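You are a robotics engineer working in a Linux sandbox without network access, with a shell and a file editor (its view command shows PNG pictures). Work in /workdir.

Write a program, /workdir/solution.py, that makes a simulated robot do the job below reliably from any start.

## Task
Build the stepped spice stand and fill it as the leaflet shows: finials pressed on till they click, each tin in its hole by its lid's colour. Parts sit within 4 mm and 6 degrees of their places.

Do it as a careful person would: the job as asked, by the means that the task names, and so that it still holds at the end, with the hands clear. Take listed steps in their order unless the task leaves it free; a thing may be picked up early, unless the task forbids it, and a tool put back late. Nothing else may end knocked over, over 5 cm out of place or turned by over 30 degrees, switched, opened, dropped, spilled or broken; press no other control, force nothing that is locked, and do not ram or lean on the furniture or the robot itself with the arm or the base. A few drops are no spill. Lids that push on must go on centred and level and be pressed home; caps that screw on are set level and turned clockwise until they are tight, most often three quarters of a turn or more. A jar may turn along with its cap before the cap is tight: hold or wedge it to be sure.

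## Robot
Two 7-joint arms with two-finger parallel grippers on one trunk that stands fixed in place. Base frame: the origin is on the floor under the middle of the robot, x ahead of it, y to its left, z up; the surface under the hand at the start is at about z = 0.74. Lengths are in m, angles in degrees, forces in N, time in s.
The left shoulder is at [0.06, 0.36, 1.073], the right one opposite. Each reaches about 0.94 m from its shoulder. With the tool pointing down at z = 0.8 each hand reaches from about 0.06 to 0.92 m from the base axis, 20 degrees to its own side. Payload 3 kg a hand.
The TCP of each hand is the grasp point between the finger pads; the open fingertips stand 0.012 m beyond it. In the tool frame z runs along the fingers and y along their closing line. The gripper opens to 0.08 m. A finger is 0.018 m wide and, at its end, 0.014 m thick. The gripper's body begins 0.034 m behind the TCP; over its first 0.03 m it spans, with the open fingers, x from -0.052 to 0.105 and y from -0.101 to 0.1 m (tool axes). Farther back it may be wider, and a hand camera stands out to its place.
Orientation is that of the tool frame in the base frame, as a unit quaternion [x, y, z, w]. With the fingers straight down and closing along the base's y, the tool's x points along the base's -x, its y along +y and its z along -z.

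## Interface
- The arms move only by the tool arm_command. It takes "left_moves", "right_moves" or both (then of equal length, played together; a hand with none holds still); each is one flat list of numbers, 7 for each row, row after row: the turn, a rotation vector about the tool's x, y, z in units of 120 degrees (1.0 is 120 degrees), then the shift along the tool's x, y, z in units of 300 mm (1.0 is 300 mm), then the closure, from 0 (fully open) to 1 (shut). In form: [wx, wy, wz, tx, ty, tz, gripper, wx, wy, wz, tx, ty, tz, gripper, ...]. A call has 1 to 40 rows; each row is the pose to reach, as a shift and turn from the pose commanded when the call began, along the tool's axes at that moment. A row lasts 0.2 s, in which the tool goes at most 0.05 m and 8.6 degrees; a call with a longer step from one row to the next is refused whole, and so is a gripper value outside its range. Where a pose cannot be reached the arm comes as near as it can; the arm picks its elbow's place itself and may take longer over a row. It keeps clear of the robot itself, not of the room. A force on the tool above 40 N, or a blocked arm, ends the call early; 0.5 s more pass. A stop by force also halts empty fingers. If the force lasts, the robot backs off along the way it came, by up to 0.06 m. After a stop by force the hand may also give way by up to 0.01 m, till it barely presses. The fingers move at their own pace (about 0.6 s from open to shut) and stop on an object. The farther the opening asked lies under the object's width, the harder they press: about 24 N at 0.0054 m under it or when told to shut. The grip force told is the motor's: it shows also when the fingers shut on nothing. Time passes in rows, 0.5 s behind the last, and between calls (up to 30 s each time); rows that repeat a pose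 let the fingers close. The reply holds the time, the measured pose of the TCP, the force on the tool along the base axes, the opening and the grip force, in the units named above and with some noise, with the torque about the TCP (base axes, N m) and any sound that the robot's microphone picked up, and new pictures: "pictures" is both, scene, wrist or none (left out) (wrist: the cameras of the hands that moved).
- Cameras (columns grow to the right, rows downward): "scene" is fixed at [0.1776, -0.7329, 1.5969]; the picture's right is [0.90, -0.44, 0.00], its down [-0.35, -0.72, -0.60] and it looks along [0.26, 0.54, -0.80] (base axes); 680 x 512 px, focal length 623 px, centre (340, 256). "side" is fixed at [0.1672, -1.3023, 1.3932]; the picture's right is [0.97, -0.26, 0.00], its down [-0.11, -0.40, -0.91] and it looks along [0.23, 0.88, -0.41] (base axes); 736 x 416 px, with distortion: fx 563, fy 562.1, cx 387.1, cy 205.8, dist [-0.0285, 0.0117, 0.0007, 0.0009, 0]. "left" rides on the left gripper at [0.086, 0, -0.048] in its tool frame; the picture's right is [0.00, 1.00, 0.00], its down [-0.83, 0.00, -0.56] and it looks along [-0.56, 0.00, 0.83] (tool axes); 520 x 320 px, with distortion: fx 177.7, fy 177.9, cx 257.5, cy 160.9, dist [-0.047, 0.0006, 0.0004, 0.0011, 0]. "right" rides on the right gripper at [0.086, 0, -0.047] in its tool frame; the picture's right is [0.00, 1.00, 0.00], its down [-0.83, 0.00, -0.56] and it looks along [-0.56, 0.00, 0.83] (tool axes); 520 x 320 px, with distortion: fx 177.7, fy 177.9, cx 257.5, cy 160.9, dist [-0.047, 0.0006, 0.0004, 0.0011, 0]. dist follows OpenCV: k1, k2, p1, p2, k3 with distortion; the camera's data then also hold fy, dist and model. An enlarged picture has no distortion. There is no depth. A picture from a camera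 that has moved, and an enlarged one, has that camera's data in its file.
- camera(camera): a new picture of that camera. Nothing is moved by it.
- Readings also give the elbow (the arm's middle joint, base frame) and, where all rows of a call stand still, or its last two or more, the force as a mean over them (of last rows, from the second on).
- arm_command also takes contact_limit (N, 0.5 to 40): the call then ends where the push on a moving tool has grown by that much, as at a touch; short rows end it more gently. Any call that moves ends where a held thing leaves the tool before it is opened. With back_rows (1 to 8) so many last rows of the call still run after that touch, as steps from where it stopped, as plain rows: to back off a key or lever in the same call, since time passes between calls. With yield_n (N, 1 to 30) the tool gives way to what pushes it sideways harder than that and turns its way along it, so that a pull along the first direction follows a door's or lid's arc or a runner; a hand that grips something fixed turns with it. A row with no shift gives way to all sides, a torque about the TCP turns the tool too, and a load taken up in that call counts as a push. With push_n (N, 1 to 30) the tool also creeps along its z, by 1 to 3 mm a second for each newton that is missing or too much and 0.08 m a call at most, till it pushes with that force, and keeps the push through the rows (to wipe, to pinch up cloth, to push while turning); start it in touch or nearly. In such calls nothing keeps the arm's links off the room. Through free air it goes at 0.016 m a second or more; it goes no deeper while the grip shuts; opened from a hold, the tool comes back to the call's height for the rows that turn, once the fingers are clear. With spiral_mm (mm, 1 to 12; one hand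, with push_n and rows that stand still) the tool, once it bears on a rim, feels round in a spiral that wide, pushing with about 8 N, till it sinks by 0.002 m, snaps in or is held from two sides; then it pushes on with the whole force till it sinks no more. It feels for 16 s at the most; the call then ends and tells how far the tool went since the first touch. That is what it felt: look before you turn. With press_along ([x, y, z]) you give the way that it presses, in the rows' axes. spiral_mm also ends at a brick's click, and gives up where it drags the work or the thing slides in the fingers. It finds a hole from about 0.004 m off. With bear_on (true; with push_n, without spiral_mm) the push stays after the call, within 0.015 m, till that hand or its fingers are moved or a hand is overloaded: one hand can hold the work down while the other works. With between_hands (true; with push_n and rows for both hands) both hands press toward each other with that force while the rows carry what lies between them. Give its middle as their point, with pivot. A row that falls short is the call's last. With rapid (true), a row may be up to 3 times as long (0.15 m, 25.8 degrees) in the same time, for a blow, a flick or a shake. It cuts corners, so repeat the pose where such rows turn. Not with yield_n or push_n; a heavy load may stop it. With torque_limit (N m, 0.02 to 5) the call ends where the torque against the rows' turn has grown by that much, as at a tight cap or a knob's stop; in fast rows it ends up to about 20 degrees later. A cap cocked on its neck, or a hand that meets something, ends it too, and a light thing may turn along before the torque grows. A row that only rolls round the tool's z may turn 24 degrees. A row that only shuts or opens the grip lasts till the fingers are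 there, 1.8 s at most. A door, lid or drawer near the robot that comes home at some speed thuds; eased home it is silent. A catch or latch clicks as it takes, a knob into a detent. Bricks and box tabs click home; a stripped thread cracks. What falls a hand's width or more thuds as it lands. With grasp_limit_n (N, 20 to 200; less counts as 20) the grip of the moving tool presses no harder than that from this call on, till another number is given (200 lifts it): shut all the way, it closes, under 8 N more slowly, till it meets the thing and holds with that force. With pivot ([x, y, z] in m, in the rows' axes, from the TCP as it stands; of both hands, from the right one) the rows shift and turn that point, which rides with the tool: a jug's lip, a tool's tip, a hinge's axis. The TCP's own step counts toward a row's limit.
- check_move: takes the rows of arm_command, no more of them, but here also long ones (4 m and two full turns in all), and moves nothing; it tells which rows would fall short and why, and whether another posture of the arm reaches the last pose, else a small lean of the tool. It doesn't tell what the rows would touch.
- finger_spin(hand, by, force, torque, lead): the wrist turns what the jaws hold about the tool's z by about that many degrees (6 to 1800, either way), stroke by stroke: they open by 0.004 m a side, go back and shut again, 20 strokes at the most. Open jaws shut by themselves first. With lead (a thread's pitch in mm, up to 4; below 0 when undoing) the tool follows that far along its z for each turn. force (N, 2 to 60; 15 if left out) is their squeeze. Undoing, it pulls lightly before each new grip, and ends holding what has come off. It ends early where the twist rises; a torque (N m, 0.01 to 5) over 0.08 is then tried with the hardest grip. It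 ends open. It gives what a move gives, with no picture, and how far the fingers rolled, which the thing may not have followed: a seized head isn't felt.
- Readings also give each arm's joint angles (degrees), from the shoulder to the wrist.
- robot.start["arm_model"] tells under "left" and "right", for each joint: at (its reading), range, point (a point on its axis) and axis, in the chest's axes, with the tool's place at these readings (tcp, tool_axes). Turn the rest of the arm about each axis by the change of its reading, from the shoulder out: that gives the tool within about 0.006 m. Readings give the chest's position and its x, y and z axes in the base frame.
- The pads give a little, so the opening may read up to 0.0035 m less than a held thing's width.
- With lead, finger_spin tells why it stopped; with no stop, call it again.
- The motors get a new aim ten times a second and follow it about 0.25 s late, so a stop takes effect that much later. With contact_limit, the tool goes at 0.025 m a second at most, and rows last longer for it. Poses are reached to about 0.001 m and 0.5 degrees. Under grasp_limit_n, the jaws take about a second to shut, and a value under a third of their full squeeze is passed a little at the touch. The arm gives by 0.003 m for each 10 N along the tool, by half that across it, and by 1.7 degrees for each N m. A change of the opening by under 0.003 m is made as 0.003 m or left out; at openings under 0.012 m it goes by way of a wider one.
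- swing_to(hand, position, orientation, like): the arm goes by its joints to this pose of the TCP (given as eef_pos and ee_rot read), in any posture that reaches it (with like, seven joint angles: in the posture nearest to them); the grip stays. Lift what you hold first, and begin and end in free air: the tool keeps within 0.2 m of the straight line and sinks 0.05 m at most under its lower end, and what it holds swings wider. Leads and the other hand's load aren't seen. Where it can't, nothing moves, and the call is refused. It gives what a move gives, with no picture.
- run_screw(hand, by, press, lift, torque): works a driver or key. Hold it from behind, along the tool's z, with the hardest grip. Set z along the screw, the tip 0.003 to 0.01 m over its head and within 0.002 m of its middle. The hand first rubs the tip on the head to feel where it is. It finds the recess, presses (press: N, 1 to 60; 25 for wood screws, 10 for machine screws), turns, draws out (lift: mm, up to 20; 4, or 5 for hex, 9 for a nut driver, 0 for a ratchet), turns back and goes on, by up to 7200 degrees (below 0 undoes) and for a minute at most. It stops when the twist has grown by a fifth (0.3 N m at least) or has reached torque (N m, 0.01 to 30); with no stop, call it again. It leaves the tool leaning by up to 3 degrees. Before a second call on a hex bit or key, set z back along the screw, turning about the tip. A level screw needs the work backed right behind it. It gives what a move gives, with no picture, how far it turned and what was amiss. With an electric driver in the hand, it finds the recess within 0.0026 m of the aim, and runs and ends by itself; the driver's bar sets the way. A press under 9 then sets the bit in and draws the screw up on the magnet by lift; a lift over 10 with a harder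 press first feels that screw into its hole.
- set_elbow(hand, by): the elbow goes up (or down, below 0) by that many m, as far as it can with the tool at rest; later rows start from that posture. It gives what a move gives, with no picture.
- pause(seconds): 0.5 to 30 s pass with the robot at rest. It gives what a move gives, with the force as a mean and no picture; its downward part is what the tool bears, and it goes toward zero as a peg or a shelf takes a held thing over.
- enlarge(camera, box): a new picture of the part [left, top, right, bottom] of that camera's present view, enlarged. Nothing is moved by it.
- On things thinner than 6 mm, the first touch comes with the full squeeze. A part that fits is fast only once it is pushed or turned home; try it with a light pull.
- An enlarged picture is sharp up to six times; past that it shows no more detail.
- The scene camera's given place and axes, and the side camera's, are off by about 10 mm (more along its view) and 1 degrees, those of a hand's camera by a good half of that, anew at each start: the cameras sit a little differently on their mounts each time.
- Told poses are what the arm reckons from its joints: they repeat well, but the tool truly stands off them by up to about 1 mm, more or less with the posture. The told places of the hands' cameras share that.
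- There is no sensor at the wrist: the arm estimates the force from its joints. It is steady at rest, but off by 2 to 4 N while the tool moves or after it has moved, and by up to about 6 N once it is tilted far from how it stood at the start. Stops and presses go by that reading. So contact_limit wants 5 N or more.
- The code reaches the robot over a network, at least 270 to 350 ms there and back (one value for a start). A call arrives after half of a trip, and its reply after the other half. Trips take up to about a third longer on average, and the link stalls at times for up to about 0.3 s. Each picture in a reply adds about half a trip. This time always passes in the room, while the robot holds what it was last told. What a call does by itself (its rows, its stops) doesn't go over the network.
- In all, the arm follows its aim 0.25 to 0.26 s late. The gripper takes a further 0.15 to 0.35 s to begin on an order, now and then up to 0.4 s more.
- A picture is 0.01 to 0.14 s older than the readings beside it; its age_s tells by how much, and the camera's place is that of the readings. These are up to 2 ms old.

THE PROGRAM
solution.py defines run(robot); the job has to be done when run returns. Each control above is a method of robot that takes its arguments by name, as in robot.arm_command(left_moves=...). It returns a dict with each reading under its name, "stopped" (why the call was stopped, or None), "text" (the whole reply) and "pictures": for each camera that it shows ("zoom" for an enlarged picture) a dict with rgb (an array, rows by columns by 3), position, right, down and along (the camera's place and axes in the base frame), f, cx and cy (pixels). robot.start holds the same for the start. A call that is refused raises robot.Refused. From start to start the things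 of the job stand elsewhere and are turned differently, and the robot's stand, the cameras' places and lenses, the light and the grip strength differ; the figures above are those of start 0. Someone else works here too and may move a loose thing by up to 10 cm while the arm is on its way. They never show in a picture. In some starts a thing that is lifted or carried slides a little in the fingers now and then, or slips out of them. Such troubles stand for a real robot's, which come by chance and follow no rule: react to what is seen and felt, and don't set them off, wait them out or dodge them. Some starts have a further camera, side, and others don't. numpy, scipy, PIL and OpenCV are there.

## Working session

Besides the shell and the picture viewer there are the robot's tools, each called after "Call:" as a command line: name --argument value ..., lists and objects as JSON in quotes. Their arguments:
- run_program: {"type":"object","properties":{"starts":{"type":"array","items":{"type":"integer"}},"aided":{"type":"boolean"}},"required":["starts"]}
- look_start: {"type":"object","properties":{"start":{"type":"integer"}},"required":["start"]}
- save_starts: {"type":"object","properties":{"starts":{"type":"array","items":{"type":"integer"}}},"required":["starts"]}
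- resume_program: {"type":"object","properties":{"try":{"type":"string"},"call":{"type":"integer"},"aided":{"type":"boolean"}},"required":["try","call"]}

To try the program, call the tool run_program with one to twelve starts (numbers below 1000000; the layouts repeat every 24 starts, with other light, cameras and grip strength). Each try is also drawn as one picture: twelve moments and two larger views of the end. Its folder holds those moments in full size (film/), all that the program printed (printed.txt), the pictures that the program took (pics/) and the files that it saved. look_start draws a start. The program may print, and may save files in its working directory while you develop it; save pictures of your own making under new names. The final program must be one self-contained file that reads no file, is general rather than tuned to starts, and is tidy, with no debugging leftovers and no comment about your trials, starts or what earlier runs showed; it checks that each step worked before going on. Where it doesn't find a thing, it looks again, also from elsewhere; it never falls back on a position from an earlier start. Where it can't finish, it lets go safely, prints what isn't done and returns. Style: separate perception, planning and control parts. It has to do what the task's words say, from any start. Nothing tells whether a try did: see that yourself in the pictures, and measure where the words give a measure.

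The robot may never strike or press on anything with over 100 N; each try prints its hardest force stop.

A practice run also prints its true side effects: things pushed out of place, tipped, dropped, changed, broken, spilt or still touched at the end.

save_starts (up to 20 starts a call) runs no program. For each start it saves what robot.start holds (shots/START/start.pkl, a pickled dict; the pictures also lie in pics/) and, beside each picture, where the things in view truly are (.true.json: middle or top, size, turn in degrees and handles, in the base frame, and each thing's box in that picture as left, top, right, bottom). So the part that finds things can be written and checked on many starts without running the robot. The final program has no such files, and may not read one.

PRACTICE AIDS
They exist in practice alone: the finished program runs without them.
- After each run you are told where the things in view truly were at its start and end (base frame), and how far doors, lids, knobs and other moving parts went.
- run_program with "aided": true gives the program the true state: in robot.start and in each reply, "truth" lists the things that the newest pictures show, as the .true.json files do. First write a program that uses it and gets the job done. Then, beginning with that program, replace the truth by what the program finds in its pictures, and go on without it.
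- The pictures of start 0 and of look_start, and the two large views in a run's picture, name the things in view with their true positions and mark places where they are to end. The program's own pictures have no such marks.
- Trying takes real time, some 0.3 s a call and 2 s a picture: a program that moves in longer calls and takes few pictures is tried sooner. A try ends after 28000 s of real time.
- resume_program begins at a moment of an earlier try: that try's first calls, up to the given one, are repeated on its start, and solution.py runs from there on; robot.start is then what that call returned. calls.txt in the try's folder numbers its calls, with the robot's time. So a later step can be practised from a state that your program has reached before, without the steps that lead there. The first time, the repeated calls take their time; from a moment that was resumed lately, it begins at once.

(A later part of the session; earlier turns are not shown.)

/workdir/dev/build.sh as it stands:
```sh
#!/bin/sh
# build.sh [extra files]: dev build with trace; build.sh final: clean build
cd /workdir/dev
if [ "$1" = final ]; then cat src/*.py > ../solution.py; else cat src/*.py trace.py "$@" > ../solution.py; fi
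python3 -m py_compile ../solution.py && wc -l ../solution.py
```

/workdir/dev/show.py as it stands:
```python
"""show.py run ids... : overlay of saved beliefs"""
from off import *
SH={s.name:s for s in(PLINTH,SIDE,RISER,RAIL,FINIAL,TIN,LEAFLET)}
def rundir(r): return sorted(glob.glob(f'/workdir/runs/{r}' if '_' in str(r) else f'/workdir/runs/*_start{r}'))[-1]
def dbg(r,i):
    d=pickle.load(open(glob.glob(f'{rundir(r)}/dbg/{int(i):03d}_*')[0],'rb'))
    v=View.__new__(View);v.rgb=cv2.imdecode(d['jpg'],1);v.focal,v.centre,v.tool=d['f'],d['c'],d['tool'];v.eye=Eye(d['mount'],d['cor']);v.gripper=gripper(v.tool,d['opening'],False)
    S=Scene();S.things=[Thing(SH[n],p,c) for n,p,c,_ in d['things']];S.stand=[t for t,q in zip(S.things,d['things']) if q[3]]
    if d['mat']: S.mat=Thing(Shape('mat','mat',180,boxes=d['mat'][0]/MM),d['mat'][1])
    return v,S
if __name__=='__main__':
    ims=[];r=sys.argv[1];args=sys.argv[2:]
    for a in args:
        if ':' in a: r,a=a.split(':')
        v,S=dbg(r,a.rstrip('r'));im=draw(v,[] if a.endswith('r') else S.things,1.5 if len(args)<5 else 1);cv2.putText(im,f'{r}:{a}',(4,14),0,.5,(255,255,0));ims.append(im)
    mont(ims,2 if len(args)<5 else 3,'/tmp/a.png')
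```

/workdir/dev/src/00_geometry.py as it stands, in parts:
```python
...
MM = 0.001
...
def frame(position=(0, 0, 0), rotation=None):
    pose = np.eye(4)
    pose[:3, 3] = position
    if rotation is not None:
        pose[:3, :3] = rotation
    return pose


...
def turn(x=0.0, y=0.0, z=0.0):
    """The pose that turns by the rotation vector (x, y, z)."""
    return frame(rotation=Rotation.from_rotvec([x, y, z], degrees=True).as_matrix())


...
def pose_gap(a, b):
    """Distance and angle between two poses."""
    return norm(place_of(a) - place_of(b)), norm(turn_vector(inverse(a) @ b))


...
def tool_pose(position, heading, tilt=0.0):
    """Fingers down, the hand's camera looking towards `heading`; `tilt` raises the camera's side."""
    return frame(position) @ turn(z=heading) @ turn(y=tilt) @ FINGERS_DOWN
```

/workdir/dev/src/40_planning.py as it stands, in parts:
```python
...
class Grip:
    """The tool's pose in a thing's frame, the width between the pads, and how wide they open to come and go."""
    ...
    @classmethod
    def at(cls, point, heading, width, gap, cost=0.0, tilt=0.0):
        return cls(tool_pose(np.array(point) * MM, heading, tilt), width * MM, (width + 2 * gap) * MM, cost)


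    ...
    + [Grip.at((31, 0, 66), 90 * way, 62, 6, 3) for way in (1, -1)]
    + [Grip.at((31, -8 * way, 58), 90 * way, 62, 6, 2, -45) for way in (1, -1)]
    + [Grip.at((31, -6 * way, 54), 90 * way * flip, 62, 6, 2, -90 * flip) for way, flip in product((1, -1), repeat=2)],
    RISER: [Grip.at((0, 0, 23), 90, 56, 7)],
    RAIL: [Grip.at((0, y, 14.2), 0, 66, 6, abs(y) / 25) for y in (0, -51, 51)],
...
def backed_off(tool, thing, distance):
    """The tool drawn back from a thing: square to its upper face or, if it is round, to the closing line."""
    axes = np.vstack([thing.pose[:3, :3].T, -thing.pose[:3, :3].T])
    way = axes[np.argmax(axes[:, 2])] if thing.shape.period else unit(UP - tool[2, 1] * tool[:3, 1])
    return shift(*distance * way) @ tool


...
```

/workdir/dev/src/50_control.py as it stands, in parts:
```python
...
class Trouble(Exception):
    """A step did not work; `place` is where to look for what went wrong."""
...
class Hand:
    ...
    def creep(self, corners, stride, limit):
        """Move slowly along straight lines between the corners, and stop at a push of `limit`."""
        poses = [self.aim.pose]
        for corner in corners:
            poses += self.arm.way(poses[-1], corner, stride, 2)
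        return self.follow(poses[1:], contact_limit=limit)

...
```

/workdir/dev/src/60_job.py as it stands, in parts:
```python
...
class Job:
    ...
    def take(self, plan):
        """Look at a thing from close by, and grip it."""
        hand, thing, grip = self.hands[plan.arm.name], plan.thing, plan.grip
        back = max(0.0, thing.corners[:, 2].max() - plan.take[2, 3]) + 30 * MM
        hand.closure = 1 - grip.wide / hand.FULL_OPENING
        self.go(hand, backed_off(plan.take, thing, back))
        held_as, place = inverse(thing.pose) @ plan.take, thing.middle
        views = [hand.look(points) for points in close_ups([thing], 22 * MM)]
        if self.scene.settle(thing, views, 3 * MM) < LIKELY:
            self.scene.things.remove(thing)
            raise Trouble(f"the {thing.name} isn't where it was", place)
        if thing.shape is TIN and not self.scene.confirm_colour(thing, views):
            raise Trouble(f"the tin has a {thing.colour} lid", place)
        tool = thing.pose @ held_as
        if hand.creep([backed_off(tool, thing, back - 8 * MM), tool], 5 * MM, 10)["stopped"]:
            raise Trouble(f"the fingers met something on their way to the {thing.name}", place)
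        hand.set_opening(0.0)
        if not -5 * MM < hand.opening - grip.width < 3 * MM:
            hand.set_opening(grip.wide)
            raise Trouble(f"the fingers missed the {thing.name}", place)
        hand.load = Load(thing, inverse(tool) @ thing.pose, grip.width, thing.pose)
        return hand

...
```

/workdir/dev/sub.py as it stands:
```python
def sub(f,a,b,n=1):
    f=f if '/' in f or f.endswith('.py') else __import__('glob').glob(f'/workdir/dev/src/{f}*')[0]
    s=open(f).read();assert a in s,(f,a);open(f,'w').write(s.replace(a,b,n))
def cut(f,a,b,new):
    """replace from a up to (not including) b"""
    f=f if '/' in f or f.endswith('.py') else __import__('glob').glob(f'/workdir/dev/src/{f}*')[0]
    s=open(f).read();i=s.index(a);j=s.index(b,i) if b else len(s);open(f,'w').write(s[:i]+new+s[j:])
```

View /tmp/a.png

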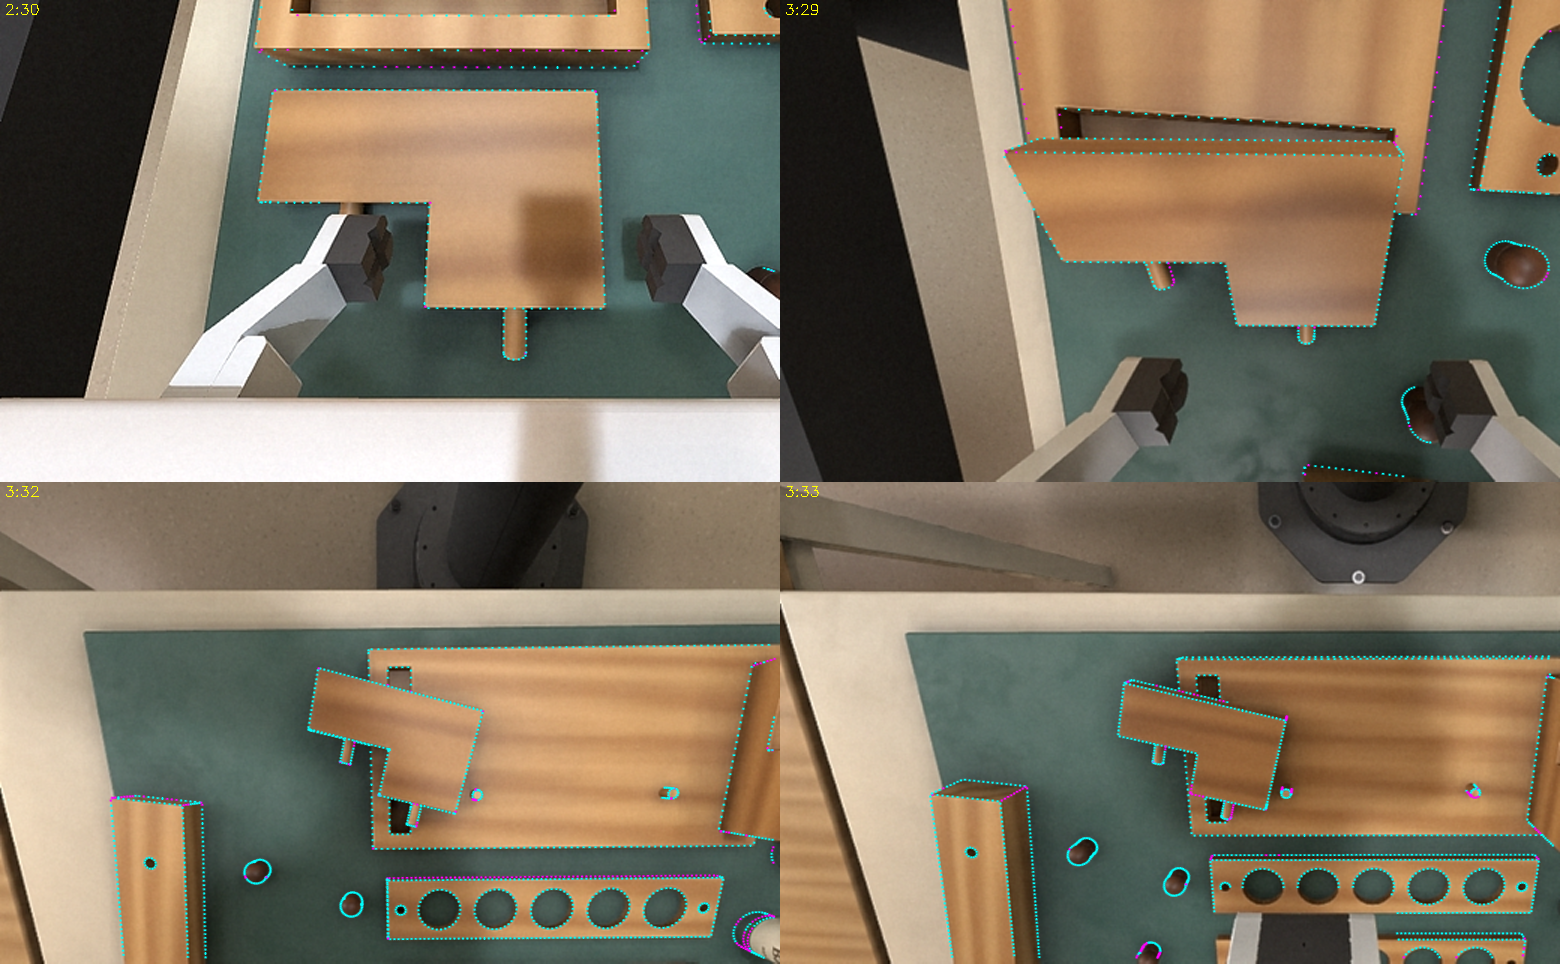

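```bash
cd /workdir/dev && python3 - <<'E'
from sub import *
sub('40','''    def at(cls, point, heading, width, gap, cost=0.0, tilt=0.0):
        return cls(tool_pose(np.array(point) * MM, heading, tilt), width * MM, (width + 2 * gap) * MM, cost)''','''    def at(cls, point, heading, width, gap, cost=0.0, tilt=0.0, roll=0.0):
        pose = frame(np.array(point) * MM) @ turn(x=roll) @ tool_pose((0, 0, 0), heading, tilt)
        return cls(pose, width * MM, (width + 2 * gap) * MM, cost)''')
sub('40','(31, -8 * way, 58)','(31, -10 * way, 58)')
sub('40','''for way, flip in product((1, -1), repeat=2)],''','''for way, flip in product((1, -1), repeat=2)]
    + [Grip.at((x, -6 * way, 21), heading, 42, 6, 3, 0, 90 * way) for x, way, heading in product((-13, -49), (1, -1), (0, 180))],''')
sub('60','''        if hand.creep([backed_off(tool, thing, back - 8 * MM), tool], 5 * MM, 10)["stopped"]:
            raise Trouble(f"the fingers met something on their way to the {thing.name}", place)
''','''        if hand.creep([backed_off(tool, thing, back - 8 * MM), tool], 5 * MM, 10)["stopped"]:
            if pose_gap(hand.pose, tool)[0] > 4 * MM:
                raise Trouble(f"the fingers met something on their way to the {thing.name}", place)
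            tool = hand.pose
''')
E
python3 -u mc.py side 40 1; ./build.sh
```

```text
018_start1 left side [-0.062  0.071  0.04 ] hd 166 gap 0 NONE 4
018_start4 right side [-0.001 -0.247  0.018] hd -114 gap 4 NONE 3
{'r1>r0>direct': 22, 'r0>direct': 16, 'NONE': 2} 4.755472183227539
1828 ../solution.py
```

Call:
run_program --starts '[24,26,27,29,30,31,32,33,34,35,36,38]'

```text
start 24: the simulator could not run this start; take another

start 26: the simulator could not run this start; take another

start 27: the program ran to its end; ended at 709 s after 322 calls; force stops 0; side effects: none; picture: runs/021_start27/film.png
truly, at the start (base frame, m): rack plinth middle [0.408, -0.043, 0.769], turned -90.0 degrees; stepped side middle [0.399, -0.243, 0.799], turned -90.0 degrees; stepped side middle [0.4, -0.293, 0.799], turned -90.0 degrees; riser block middle [0.57, -0.391, 0.769], turned -6.0 degrees; holed rail middle [0.541, -0.042, 0.756], turned -90.0 degrees; holed rail middle [0.627, -0.041, 0.756], turned -90.0 degrees; basil tin middle [0.564, 0.154, 0.792], turned -136.0 degrees; caraway tin middle [0.421, 0.237, 0.792], turned -88.0 degrees; chilli tin middle [0.49, 0.341, 0.758], turned -178.0 degrees; fennel tin middle [0.625, 0.172, 0.792], turned -105.0 degrees; juniper tin middle [0.327, 0.291, 0.78], turned 39.0 degrees; mace tin middle [0.489, 0.171, 0.792], turned -71.0 degrees; mustard tin middle [0.625, 0.239, 0.792], turned -105.0 degrees; nigella tin middle [0.332, 0.21, 0.792], turned -160.0 degrees; sesame tin middle [0.557, 0.239, 0.792], turned -71.0 degrees; sumac tin middle [0.403, 0.167, 0.792], turned -139.0 degrees
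truly, at the end (base frame, m): rack plinth middle [0.408, -0.042, 0.769], turned -89.0 degrees; stepped side middle [0.41, -0.18, 0.807], turned -89.0 degrees; stepped side middle [0.407, 0.094, 0.807], turned -89.0 degrees; riser block middle [0.439, -0.042, 0.789], turned 91.0 degrees; holed rail middle [0.378, -0.043, 0.806], turned 91.0 degrees; holed rail middle [0.44, -0.042, 0.841], turned 91.0 degrees; basil tin middle [0.44, 0.059, 0.847], turned -90.0 degrees; caraway tin middle [0.441, 0.009, 0.847], turned -101.0 degrees; chilli tin middle [0.44, -0.042, 0.847], turned -61.0 degrees; fennel tin middle [0.441, -0.093, 0.847], turned -134.0 degrees; juniper tin middle [0.441, -0.144, 0.847], turned 9.0 degrees; mace tin middle [0.376, 0.059, 0.812], turned -26.0 degrees; mustard tin middle [0.377, 0.008, 0.812], turned -89.0 degrees; nigella tin middle [0.379, -0.044, 0.812], turned 139.0 degrees; sesame tin middle [0.378, -0.094, 0.812], turned -145.0 degrees; sumac tin middle [0.38, -0.144, 0.812], turned 176.0 degrees
back rail: the holed rail isn't where it was
back right finial: no way to take the back right finial
the stand is built and filled
seated 19 t 708.5 cpu 101

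start 29: the program ran to its end; ended at 767 s after 349 calls; force stops 0; side effects: none; picture: runs/021_start29/film.png
truly, at the start (base frame, m): rack plinth middle [0.459, -0.086, 0.769], turned -92.0 degrees; stepped side middle [0.442, -0.285, 0.799], turned -92.0 degrees; stepped side middle [0.441, -0.335, 0.799], turned -92.0 degrees; riser block middle [0.537, -0.458, 0.769], turned 158.0 degrees; holed rail middle [0.591, -0.09, 0.756], turned -92.0 degrees; holed rail middle [0.677, -0.093, 0.756], turned -92.0 degrees; basil tin middle [0.616, 0.122, 0.792], turned -107.0 degrees; caraway tin middle [0.471, 0.287, 0.758], turned 53.0 degrees; chilli tin middle [0.554, 0.291, 0.758], turned 179.0 degrees; fennel tin middle [0.684, 0.12, 0.792], turned -107.0 degrees; juniper tin middle [0.39, 0.202, 0.792], turned 132.0 degrees; mace tin middle [0.542, 0.112, 0.792], turned -133.0 degrees; mustard tin middle [0.684, 0.196, 0.792], turned 55.0 degrees; nigella tin middle [0.372, 0.133, 0.792], turned 160.0 degrees; sesame tin middle [0.618, 0.189, 0.792], turned -73.0 degrees; sumac tin middle [0.461, 0.12, 0.792], turned -12.0 degrees
truly, at the end (base frame, m): rack plinth middle [0.46, -0.085, 0.769], turned -92.0 degrees; stepped side middle [0.456, -0.221, 0.807], turned -92.0 degrees; stepped side middle [0.466, 0.053, 0.807], turned -92.0 degrees; riser block middle [0.492, -0.085, 0.789], turned -92.0 degrees; holed rail middle [0.493, -0.085, 0.841], turned 88.0 degrees; holed rail middle [0.431, -0.083, 0.806], turned -92.0 degrees; basil tin middle [0.497, 0.018, 0.847], turned -138.0 degrees; caraway tin middle [0.494, -0.033, 0.847], turned -121.0 degrees; chilli tin middle [0.492, -0.084, 0.847], turned 11.0 degrees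; fennel tin middle [0.49, -0.136, 0.847], turned -137.0 degrees; juniper tin middle [0.572, -0.183, 0.77], turned 88.0 degrees; mace tin middle [0.434, 0.019, 0.812], turned -90.0 degrees; mustard tin middle [0.432, -0.032, 0.812], turned 68.0 degrees; nigella tin middle [0.431, -0.083, 0.812], turned 110.0 degrees; sesame tin middle [0.428, -0.133, 0.812], turned -135.0 degrees; sumac tin middle [0.428, -0.184, 0.812], turned -74.0 degrees
front rail: the holed rail slipped out of the fingers
red tin: the red tin slipped out of the fingers
the stand is built and filled
seated 19 t 767.2 cpu 99

start 30: the program ran to its end; ended at 739 s after 334 calls; force stops 0; side effects: none; picture: runs/021_start30/film.png
truly, at the start (base frame, m): rack plinth middle [0.354, -0.156, 0.769], turned -91.0 degrees; stepped side middle [0.34, -0.356, 0.799], turned -91.0 degrees; stepped side middle [0.339, -0.406, 0.799], turned -91.0 degrees; riser block middle [0.524, -0.519, 0.769], turned 5.0 degrees; holed rail middle [0.487, -0.158, 0.756], turned -91.0 degrees; holed rail middle [0.573, -0.16, 0.756], turned -91.0 degrees; basil tin middle [0.509, 0.054, 0.792], turned -106.0 degrees; caraway tin middle [0.369, 0.144, 0.792], turned 152.0 degrees; chilli tin middle [0.432, 0.151, 0.792], turned -81.0 degrees; fennel tin middle [0.583, 0.09, 0.792], turned 170.0 degrees; juniper tin middle [0.271, 0.155, 0.792], turned 110.0 degrees; mace tin middle [0.441, 0.056, 0.792], turned -72.0 degrees; mustard tin middle [0.615, 0.207, 0.758], turned 1.0 degrees; nigella tin middle [0.305, 0.058, 0.792], turned -89.0 degrees; sesame tin middle [0.538, 0.152, 0.792], turned -26.0 degrees; sumac tin middle [0.382, 0.059, 0.792], turned 107.0 degrees
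truly, at the end (base frame, m): rack plinth middle [0.354, -0.157, 0.769], turned -91.0 degrees; stepped side middle [0.352, -0.294, 0.807], turned -91.0 degrees; stepped side middle [0.356, -0.02, 0.807], turned -91.0 degrees; riser block middle [0.385, -0.157, 0.789], turned 89.0 degrees; holed rail middle [0.386, -0.158, 0.841], turned 89.0 degrees; holed rail middle [0.323, -0.156, 0.806], turned -91.0 degrees; basil tin middle [0.388, -0.057, 0.847], turned -152.0 degrees; caraway tin middle [0.388, -0.108, 0.847], turned 106.0 degrees; chilli tin middle [0.387, -0.159, 0.847], turned -97.0 degrees; fennel tin middle [0.386, -0.21, 0.847], turned 155.0 degrees; juniper tin middle [0.385, -0.261, 0.847], turned 64.0 degrees; mace tin middle [0.324, -0.054, 0.812], turned 167.0 degrees; mustard tin middle [0.324, -0.105, 0.812], turned 170.0 degrees; nigella tin middle [0.324, -0.156, 0.812], turned -135.0 degrees; sesame tin middle [0.324, -0.206, 0.812], turned -87.0 degrees; sumac tin middle [0.37, 0.053, 0.792], turned -172.0 degrees
purple tin: the purple tin slipped out of the fingers
purple tin: the left hand didn't get through: out of reach
purple tin: the left hand didn't get through: out of reach
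purple tin: the left hand didn't get through: out of reach
purple tin: the left hand didn't get through: out of reach
purple tin: the left hand didn't get through: out of reach
purple tin: the left hand didn't get through: out of reach
purple tin: the left hand didn't get through: out of reach
while withdrawing: the left hand didn't get through: out of reach
while withdrawing: the left hand didn't get through: out of reach
while withdrawing: the left hand didn't get through: out of reach
while withdrawing: the left hand didn't get through: out of reach
while withdrawing: the left hand didn't get through: out of reach
while withdrawing: the left hand didn't get through: out of reach
while withdrawing: the left hand didn't get through: out of reach
while withdrawing: the left hand didn't get through: out of reach
not done: purple tin
seated 18 t 738.8 cpu 106

start 31: the program ran to its end; ended at 664 s after 307 calls; force stops 0; side effects: none; picture: runs/021_start31/film.png
truly, at the start (base frame, m): rack plinth middle [0.421, -0.104, 0.769], turned -87.0 degrees; stepped side middle [0.423, -0.304, 0.799], turned -87.0 degrees; stepped side middle [0.425, -0.354, 0.799], turned -87.0 degrees; riser block middle [0.539, -0.482, 0.769], turned -32.0 degrees; holed rail middle [0.554, -0.096, 0.756], turned -87.0 degrees; holed rail middle [0.64, -0.091, 0.756], turned -87.0 degrees; basil tin middle [0.596, 0.092, 0.792], turned 178.0 degrees; caraway tin middle [0.428, 0.2, 0.792], turned -12.0 degrees; chilli tin middle [0.488, 0.181, 0.792], turned -68.0 degrees; fennel tin middle [0.65, 0.104, 0.792], turned -80.0 degrees; juniper tin middle [0.32, 0.273, 0.758], turned -177.0 degrees; mace tin middle [0.492, 0.114, 0.792], turned -68.0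 degrees; mustard tin middle [0.655, 0.175, 0.792], turned 148.0 degrees; nigella tin middle [0.356, 0.106, 0.792], turned -85.0 degrees; sesame tin middle [0.554, 0.213, 0.792], turned 168.0 degrees; sumac tin middle [0.424, 0.11, 0.792], turned -102.0 degrees
truly, at the end (base frame, m): rack plinth middle [0.421, -0.104, 0.769], turned -87.0 degrees; stepped side middle [0.428, -0.242, 0.807], turned -87.0 degrees; stepped side middle [0.413, 0.032, 0.807], turned -87.0 degrees; riser block middle [0.452, -0.103, 0.789], turned 93.0 degrees; holed rail middle [0.452, -0.104, 0.841], turned 93.0 degrees; holed rail middle [0.39, -0.106, 0.806], turned -87.0 degrees; basil tin middle [0.446, -0.003, 0.847], turned -164.0 degrees; caraway tin middle [0.449, -0.054, 0.847], turned -54.0 degrees; chilli tin middle [0.452, -0.105, 0.847], turned -80.0 degrees; fennel tin middle [0.454, -0.155, 0.847], turned -92.0 degrees; juniper tin middle [0.457, -0.206, 0.847], turned -18.0 degrees; mace tin middle [0.385, -0.004, 0.812], turned -35.0 degrees; mustard tin middle [0.388, -0.055, 0.812], turned 166.0 degrees; nigella tin middle [0.391, -0.105, 0.812], turned -127.0 degrees; sesame tin middle [0.394, -0.157, 0.812], turned 96.0 degrees; sumac tin middle [0.396, -0.208, 0.812], turned -159.0 degrees
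the stand is built and filled
seated 19 t 664.3 cpu 92

start 32: the simulator could not run this start; take another

start 33: the program ran to its end; ended at 637 s after 300 calls; force stops 0; side effects: none; picture: runs/021_start33/film.png
truly, at the start (base frame, m): rack plinth middle [0.433, -0.044, 0.769], turned -91.0 degrees; stepped side middle [0.42, -0.244, 0.799], turned -91.0 degrees; stepped side middle [0.419, -0.294, 0.799], turned -91.0 degrees; riser block middle [0.433, -0.451, 0.764], turned 180.0 degrees; holed rail middle [0.566, -0.046, 0.756], turned -91.0 degrees; holed rail middle [0.652, -0.048, 0.756], turned -91.0 degrees; basil tin middle [0.588, 0.166, 0.792], turned -106.0 degrees; caraway tin middle [0.453, 0.236, 0.792], turned -89.0 degrees; chilli tin middle [0.521, 0.234, 0.792], turned -72.0 degrees; fennel tin middle [0.656, 0.165, 0.792], turned -106.0 degrees; juniper tin middle [0.368, 0.253, 0.792], turned -6.0 degrees; mace tin middle [0.52, 0.167, 0.792], turned -72.0 degrees; mustard tin middle [0.683, 0.232, 0.792], turned 153.0 degrees; nigella tin middle [0.384, 0.17, 0.792], turned -89.0 degrees; sesame tin middle [0.589, 0.233, 0.792], turned -72.0 degrees; sumac tin middle [0.452, 0.169, 0.792], turned -106.0 degrees
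truly, at the end (base frame, m): rack plinth middle [0.434, -0.044, 0.769], turned -91.0 degrees; stepped side middle [0.437, 0.093, 0.807], turned -91.0 degrees; stepped side middle [0.431, -0.182, 0.807], turned -91.0 degrees; riser block middle [0.464, -0.044, 0.789], turned -91.0 degrees; holed rail middle [0.404, -0.044, 0.806], turned 89.0 degrees; holed rail middle [0.465, -0.045, 0.841], turned -91.0 degrees; basil tin middle [0.467, 0.058, 0.847], turned -152.0 degrees; caraway tin middle [0.466, 0.006, 0.847], turned -135.0 degrees; chilli tin middle [0.465, -0.044, 0.847], turned -117.0 degrees; fennel tin middle [0.464, -0.097, 0.847], turned -137.0 degrees; juniper tin middle [0.463, -0.147, 0.847], turned -22.0 degrees; mace tin middle [0.406, 0.059, 0.812], turned -43.0 degrees; mustard tin middle [0.405, 0.007, 0.812], turned 152.0 degrees; nigella tin middle [0.404, -0.044, 0.812], turned -135.0 degrees; sesame tin middle [0.402, -0.095, 0.812], turned -148.0 degrees; sumac tin middle [0.401, -0.145, 0.812], turned -167.0 degrees
the stand is built and filled
seated 19 t 636.6 cpu 94

start 34: the program ran to its end; ended at 633 s after 299 calls; force stops 0; side effects: none; picture: runs/021_start34/film.png
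truly, at the start (base frame, m): rack plinth middle [0.542, -0.116, 0.769], turned -91.0 degrees; stepped side middle [0.53, -0.316, 0.799], turned -91.0 degrees; stepped side middle [0.529, -0.366, 0.799], turned -91.0 degrees; riser block middle [0.724, -0.479, 0.769], turned 9.0 degrees; holed rail middle [0.675, -0.118, 0.756], turned -91.0 degrees; holed rail middle [0.761, -0.119, 0.756], turned -91.0 degrees; basil tin middle [0.696, 0.095, 0.792], turned -106.0 degrees; caraway tin middle [0.561, 0.163, 0.792], turned -89.0 degrees; chilli tin middle [0.629, 0.163, 0.792], turned -72.0 degrees; fennel tin middle [0.764, 0.094, 0.792], turned -106.0 degrees; juniper tin middle [0.481, 0.185, 0.792], turned -126.0 degrees; mace tin middle [0.628, 0.096, 0.792], turned -72.0 degrees; mustard tin middle [0.789, 0.182, 0.792], turned 53.0 degrees; nigella tin middle [0.492, 0.097, 0.792], turned -89.0 degrees; sesame tin middle [0.697, 0.162, 0.792], turned -72.0 degrees; sumac tin middle [0.56, 0.096, 0.792], turned -106.0 degrees
truly, at the end (base frame, m): rack plinth middle [0.543, -0.116, 0.769], turned -91.0 degrees; stepped side middle [0.542, -0.253, 0.807], turned -91.0 degrees; stepped side middle [0.546, 0.022, 0.807], turned -91.0 degrees; riser block middle [0.575, -0.116, 0.789], turned 89.0 degrees; holed rail middle [0.575, -0.115, 0.841], turned 89.0 degrees; holed rail middle [0.513, -0.115, 0.806], turned -91.0 degrees; basil tin middle [0.576, -0.013, 0.847], turned -137.0 degrees; caraway tin middle [0.575, -0.064, 0.847], turned -134.0 degrees; chilli tin middle [0.574, -0.115, 0.847], turned -118.0 degrees; fennel tin middle [0.574, -0.166, 0.847], turned -136.0 degrees; juniper tin middle [0.573, -0.217, 0.847], turned -157.0 degrees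; mace tin middle [0.514, -0.013, 0.812], turned -42.0 degrees; mustard tin middle [0.514, -0.063, 0.812], turned -23.0 degrees; nigella tin middle [0.514, -0.114, 0.812], turned -149.0 degrees; sesame tin middle [0.513, -0.165, 0.812], turned -147.0 degrees; sumac tin middle [0.511, -0.216, 0.812], turned -76.0 degrees
the stand is built and filled
seated 19 t 633.2 cpu 97

start 35: the program ran to its end; ended at 656 s after 303 calls; force stops 0; side effects: none; picture: runs/021_start35/film.png
truly, at the start (base frame, m): rack plinth middle [0.371, -0.063, 0.769], turned -93.0 degrees; stepped side middle [0.352, -0.263, 0.799], turned -93.0 degrees; stepped side middle [0.35, -0.313, 0.799], turned -93.0 degrees; riser block middle [0.458, -0.44, 0.769], turned -178.0 degrees; holed rail middle [0.504, -0.069, 0.756], turned -93.0 degrees; holed rail middle [0.59, -0.073, 0.756], turned -93.0 degrees; basil tin middle [0.531, 0.143, 0.792], turned -108.0 degrees; caraway tin middle [0.398, 0.216, 0.792], turned -91.0 degrees; chilli tin middle [0.466, 0.213, 0.792], turned -74.0 degrees; fennel tin middle [0.599, 0.14, 0.792], turned -108.0 degrees; juniper tin middle [0.302, 0.247, 0.792], turned -121.0 degrees; mace tin middle [0.463, 0.146, 0.792], turned -74.0 degrees; mustard tin middle [0.61, 0.226, 0.792], turned 31.0 degrees; nigella tin middle [0.311, 0.138, 0.792], turned -112.0 degrees; sesame tin middle [0.544, 0.304, 0.758], turned -3.0 degrees; sumac tin middle [0.395, 0.149, 0.792], turned -108.0 degrees
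truly, at the end (base frame, m): rack plinth middle [0.371, -0.063, 0.769], turned -93.0 degrees; stepped side middle [0.378, 0.073, 0.807], turned -93.0 degrees; stepped side middle [0.366, -0.201, 0.807], turned -93.0 degrees; riser block middle [0.402, -0.065, 0.789], turned -92.0 degrees; holed rail middle [0.342, -0.063, 0.806], turned -93.0 degrees; holed rail middle [0.403, -0.066, 0.841], turned -93.0 degrees; basil tin middle [0.408, 0.035, 0.847], turned -140.0 degrees; caraway tin middle [0.405, -0.016, 0.847], turned -123.0 degrees; chilli tin middle [0.403, -0.067, 0.847], turned -76.0 degrees; fennel tin middle [0.401, -0.118, 0.847], turned -125.0 degrees; juniper tin middle [0.397, -0.168, 0.847], turned -153.0 degrees; mace tin middle [0.347, 0.039, 0.812], turned -166.0 degrees; mustard tin middle [0.345, -0.011, 0.812], turned 28.0 degrees; nigella tin middle [0.343, -0.062, 0.812], turned -160.0 degrees; sesame tin middle [0.34, -0.114, 0.812], turned 69.0 degrees; sumac tin middle [0.338, -0.164, 0.812], turned -155.0 degrees
the stand is built and filled
seated 19 t 655.9 cpu 92

start 36: the simulator could not run this start; take another

start 38: the program ran to its end; ended at 813 s after 365 calls; force stops 0; side effects: none; picture: runs/021_start38/film.png
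truly, at the start (base frame, m): rack plinth middle [0.535, -0.013, 0.769], turned -89.0 degrees; stepped side middle [0.528, -0.213, 0.799], turned -89.0 degrees; stepped side middle [0.529, -0.263, 0.799], turned -89.0 degrees; riser block middle [0.696, -0.399, 0.769], turned -45.0 degrees; holed rail middle [0.668, -0.011, 0.756], turned -89.0 degrees; holed rail middle [0.754, -0.009, 0.756], turned -89.0 degrees; basil tin middle [0.682, 0.202, 0.792], turned -104.0 degrees; caraway tin middle [0.545, 0.267, 0.792], turned -87.0 degrees; chilli tin middle [0.613, 0.268, 0.792], turned -70.0 degrees; fennel tin middle [0.745, 0.227, 0.792], turned -119.0 degrees; juniper tin middle [0.445, 0.359, 0.758], turned -179.0 degrees; mace tin middle [0.608, 0.189, 0.792], turned -64.0 degrees; mustard tin middle [0.76, 0.379, 0.758], turned -179.0 degrees; nigella tin middle [0.444, 0.178, 0.792], turned 85.0 degrees; sesame tin middle [0.694, 0.298, 0.792], turned 165.0 degrees; sumac tin middle [0.52, 0.188, 0.792], turned -118.0 degrees
truly, at the end (base frame, m): rack plinth middle [0.535, -0.013, 0.769], turned -89.0 degrees; stepped side middle [0.538, -0.15, 0.807], turned -89.0 degrees; stepped side middle [0.534, 0.124, 0.807], turned -89.0 degrees; riser block middle [0.567, -0.012, 0.789], turned 91.0 degrees; holed rail middle [0.505, -0.013, 0.806], turned 91.0 degrees; holed rail middle [0.567, -0.012, 0.841], turned -89.0 degrees; basil tin middle [0.565, 0.09, 0.847], turned -148.0 degrees; caraway tin middle [0.566, 0.039, 0.847], turned -116.0 degrees; chilli tin middle [0.567, -0.012, 0.847], turned -84.0 degrees; fennel tin middle [0.568, -0.063, 0.847], turned -163.0 degrees; juniper tin middle [0.569, -0.114, 0.847], turned -25.0 degrees; mace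 tin middle [0.504, 0.088, 0.812], turned 32.0 degrees; mustard tin middle [0.504, 0.038, 0.812], turned 165.0 degrees; nigella tin middle [0.504, -0.013, 0.812], turned 101.0 degrees; sesame tin middle [0.505, -0.065, 0.812], turned 76.0 degrees; sumac tin middle [0.507, -0.114, 0.812], turned 169.0 degrees
orange tin: the orange tin slipped out of the fingers
yellow tin: the yellow tin slipped out of the fingers
the stand is built and filled
seated 19 t 812.6 cpu 113
```

```bash
cd /workdir; ls dev dev/src; wc -l dev/src/*; cat dev/tr; cat dev/build.sh
```

```text
dev:
base0.py
build.sh
crop.py
e1.py
e2.py
e3.py
e4.py
e5.py
e6.py
e7.py
m1.py
m2.py
m3.py
mc.py
meas.py
off.py
resume.py
show.py
src
src_v1
sub.py
t1.py
t10.py
t11.py
t12.py
t2.py
t3.py
t4.py
t5.py
t6.py
t7.py
t8.py
t9.py
tr
trace.py

dev/src:
00_geometry.py
10_models.py
20_vision.py
30_search.py
40_planning.py
50_control.py
60_job.py
  102 dev/src/00_geometry.py
  257 dev/src/10_models.py
  206 dev/src/20_vision.py
  355 dev/src/30_search.py
  314 dev/src/40_planning.py
  138 dev/src/50_control.py
  388 dev/src/60_job.py
 1760 total
#!/bin/sh
# tr START [from-regex] [n]: trace lines (all lines from regex on, else only the summary lines)
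case $1 in *_*) d=/workdir/runs/$1;; *) d=$(ls -d /workdir/runs/*_start$1 | tail -1);; esac
if [ -n "$2" ]; then awk "/$2/{p=1} p" $d/trace.txt | head -${3:-30}; else grep -v '    arm ' $d/trace.txt; fi | sed -E 's/  +/ /g; s/\[ /[/g; s/ \]/]/g' | cut -c1-${W:-230}
#!/bin/sh
# build.sh [extra files]: dev build with trace; build.sh final: clean build
cd /workdir/dev
if [ "$1" = final ]; then cat src/*.py > ../solution.py; else cat src/*.py trace.py "$@" > ../solution.py; fi
python3 -m py_compile ../solution.py && wc -l ../solution.py
```

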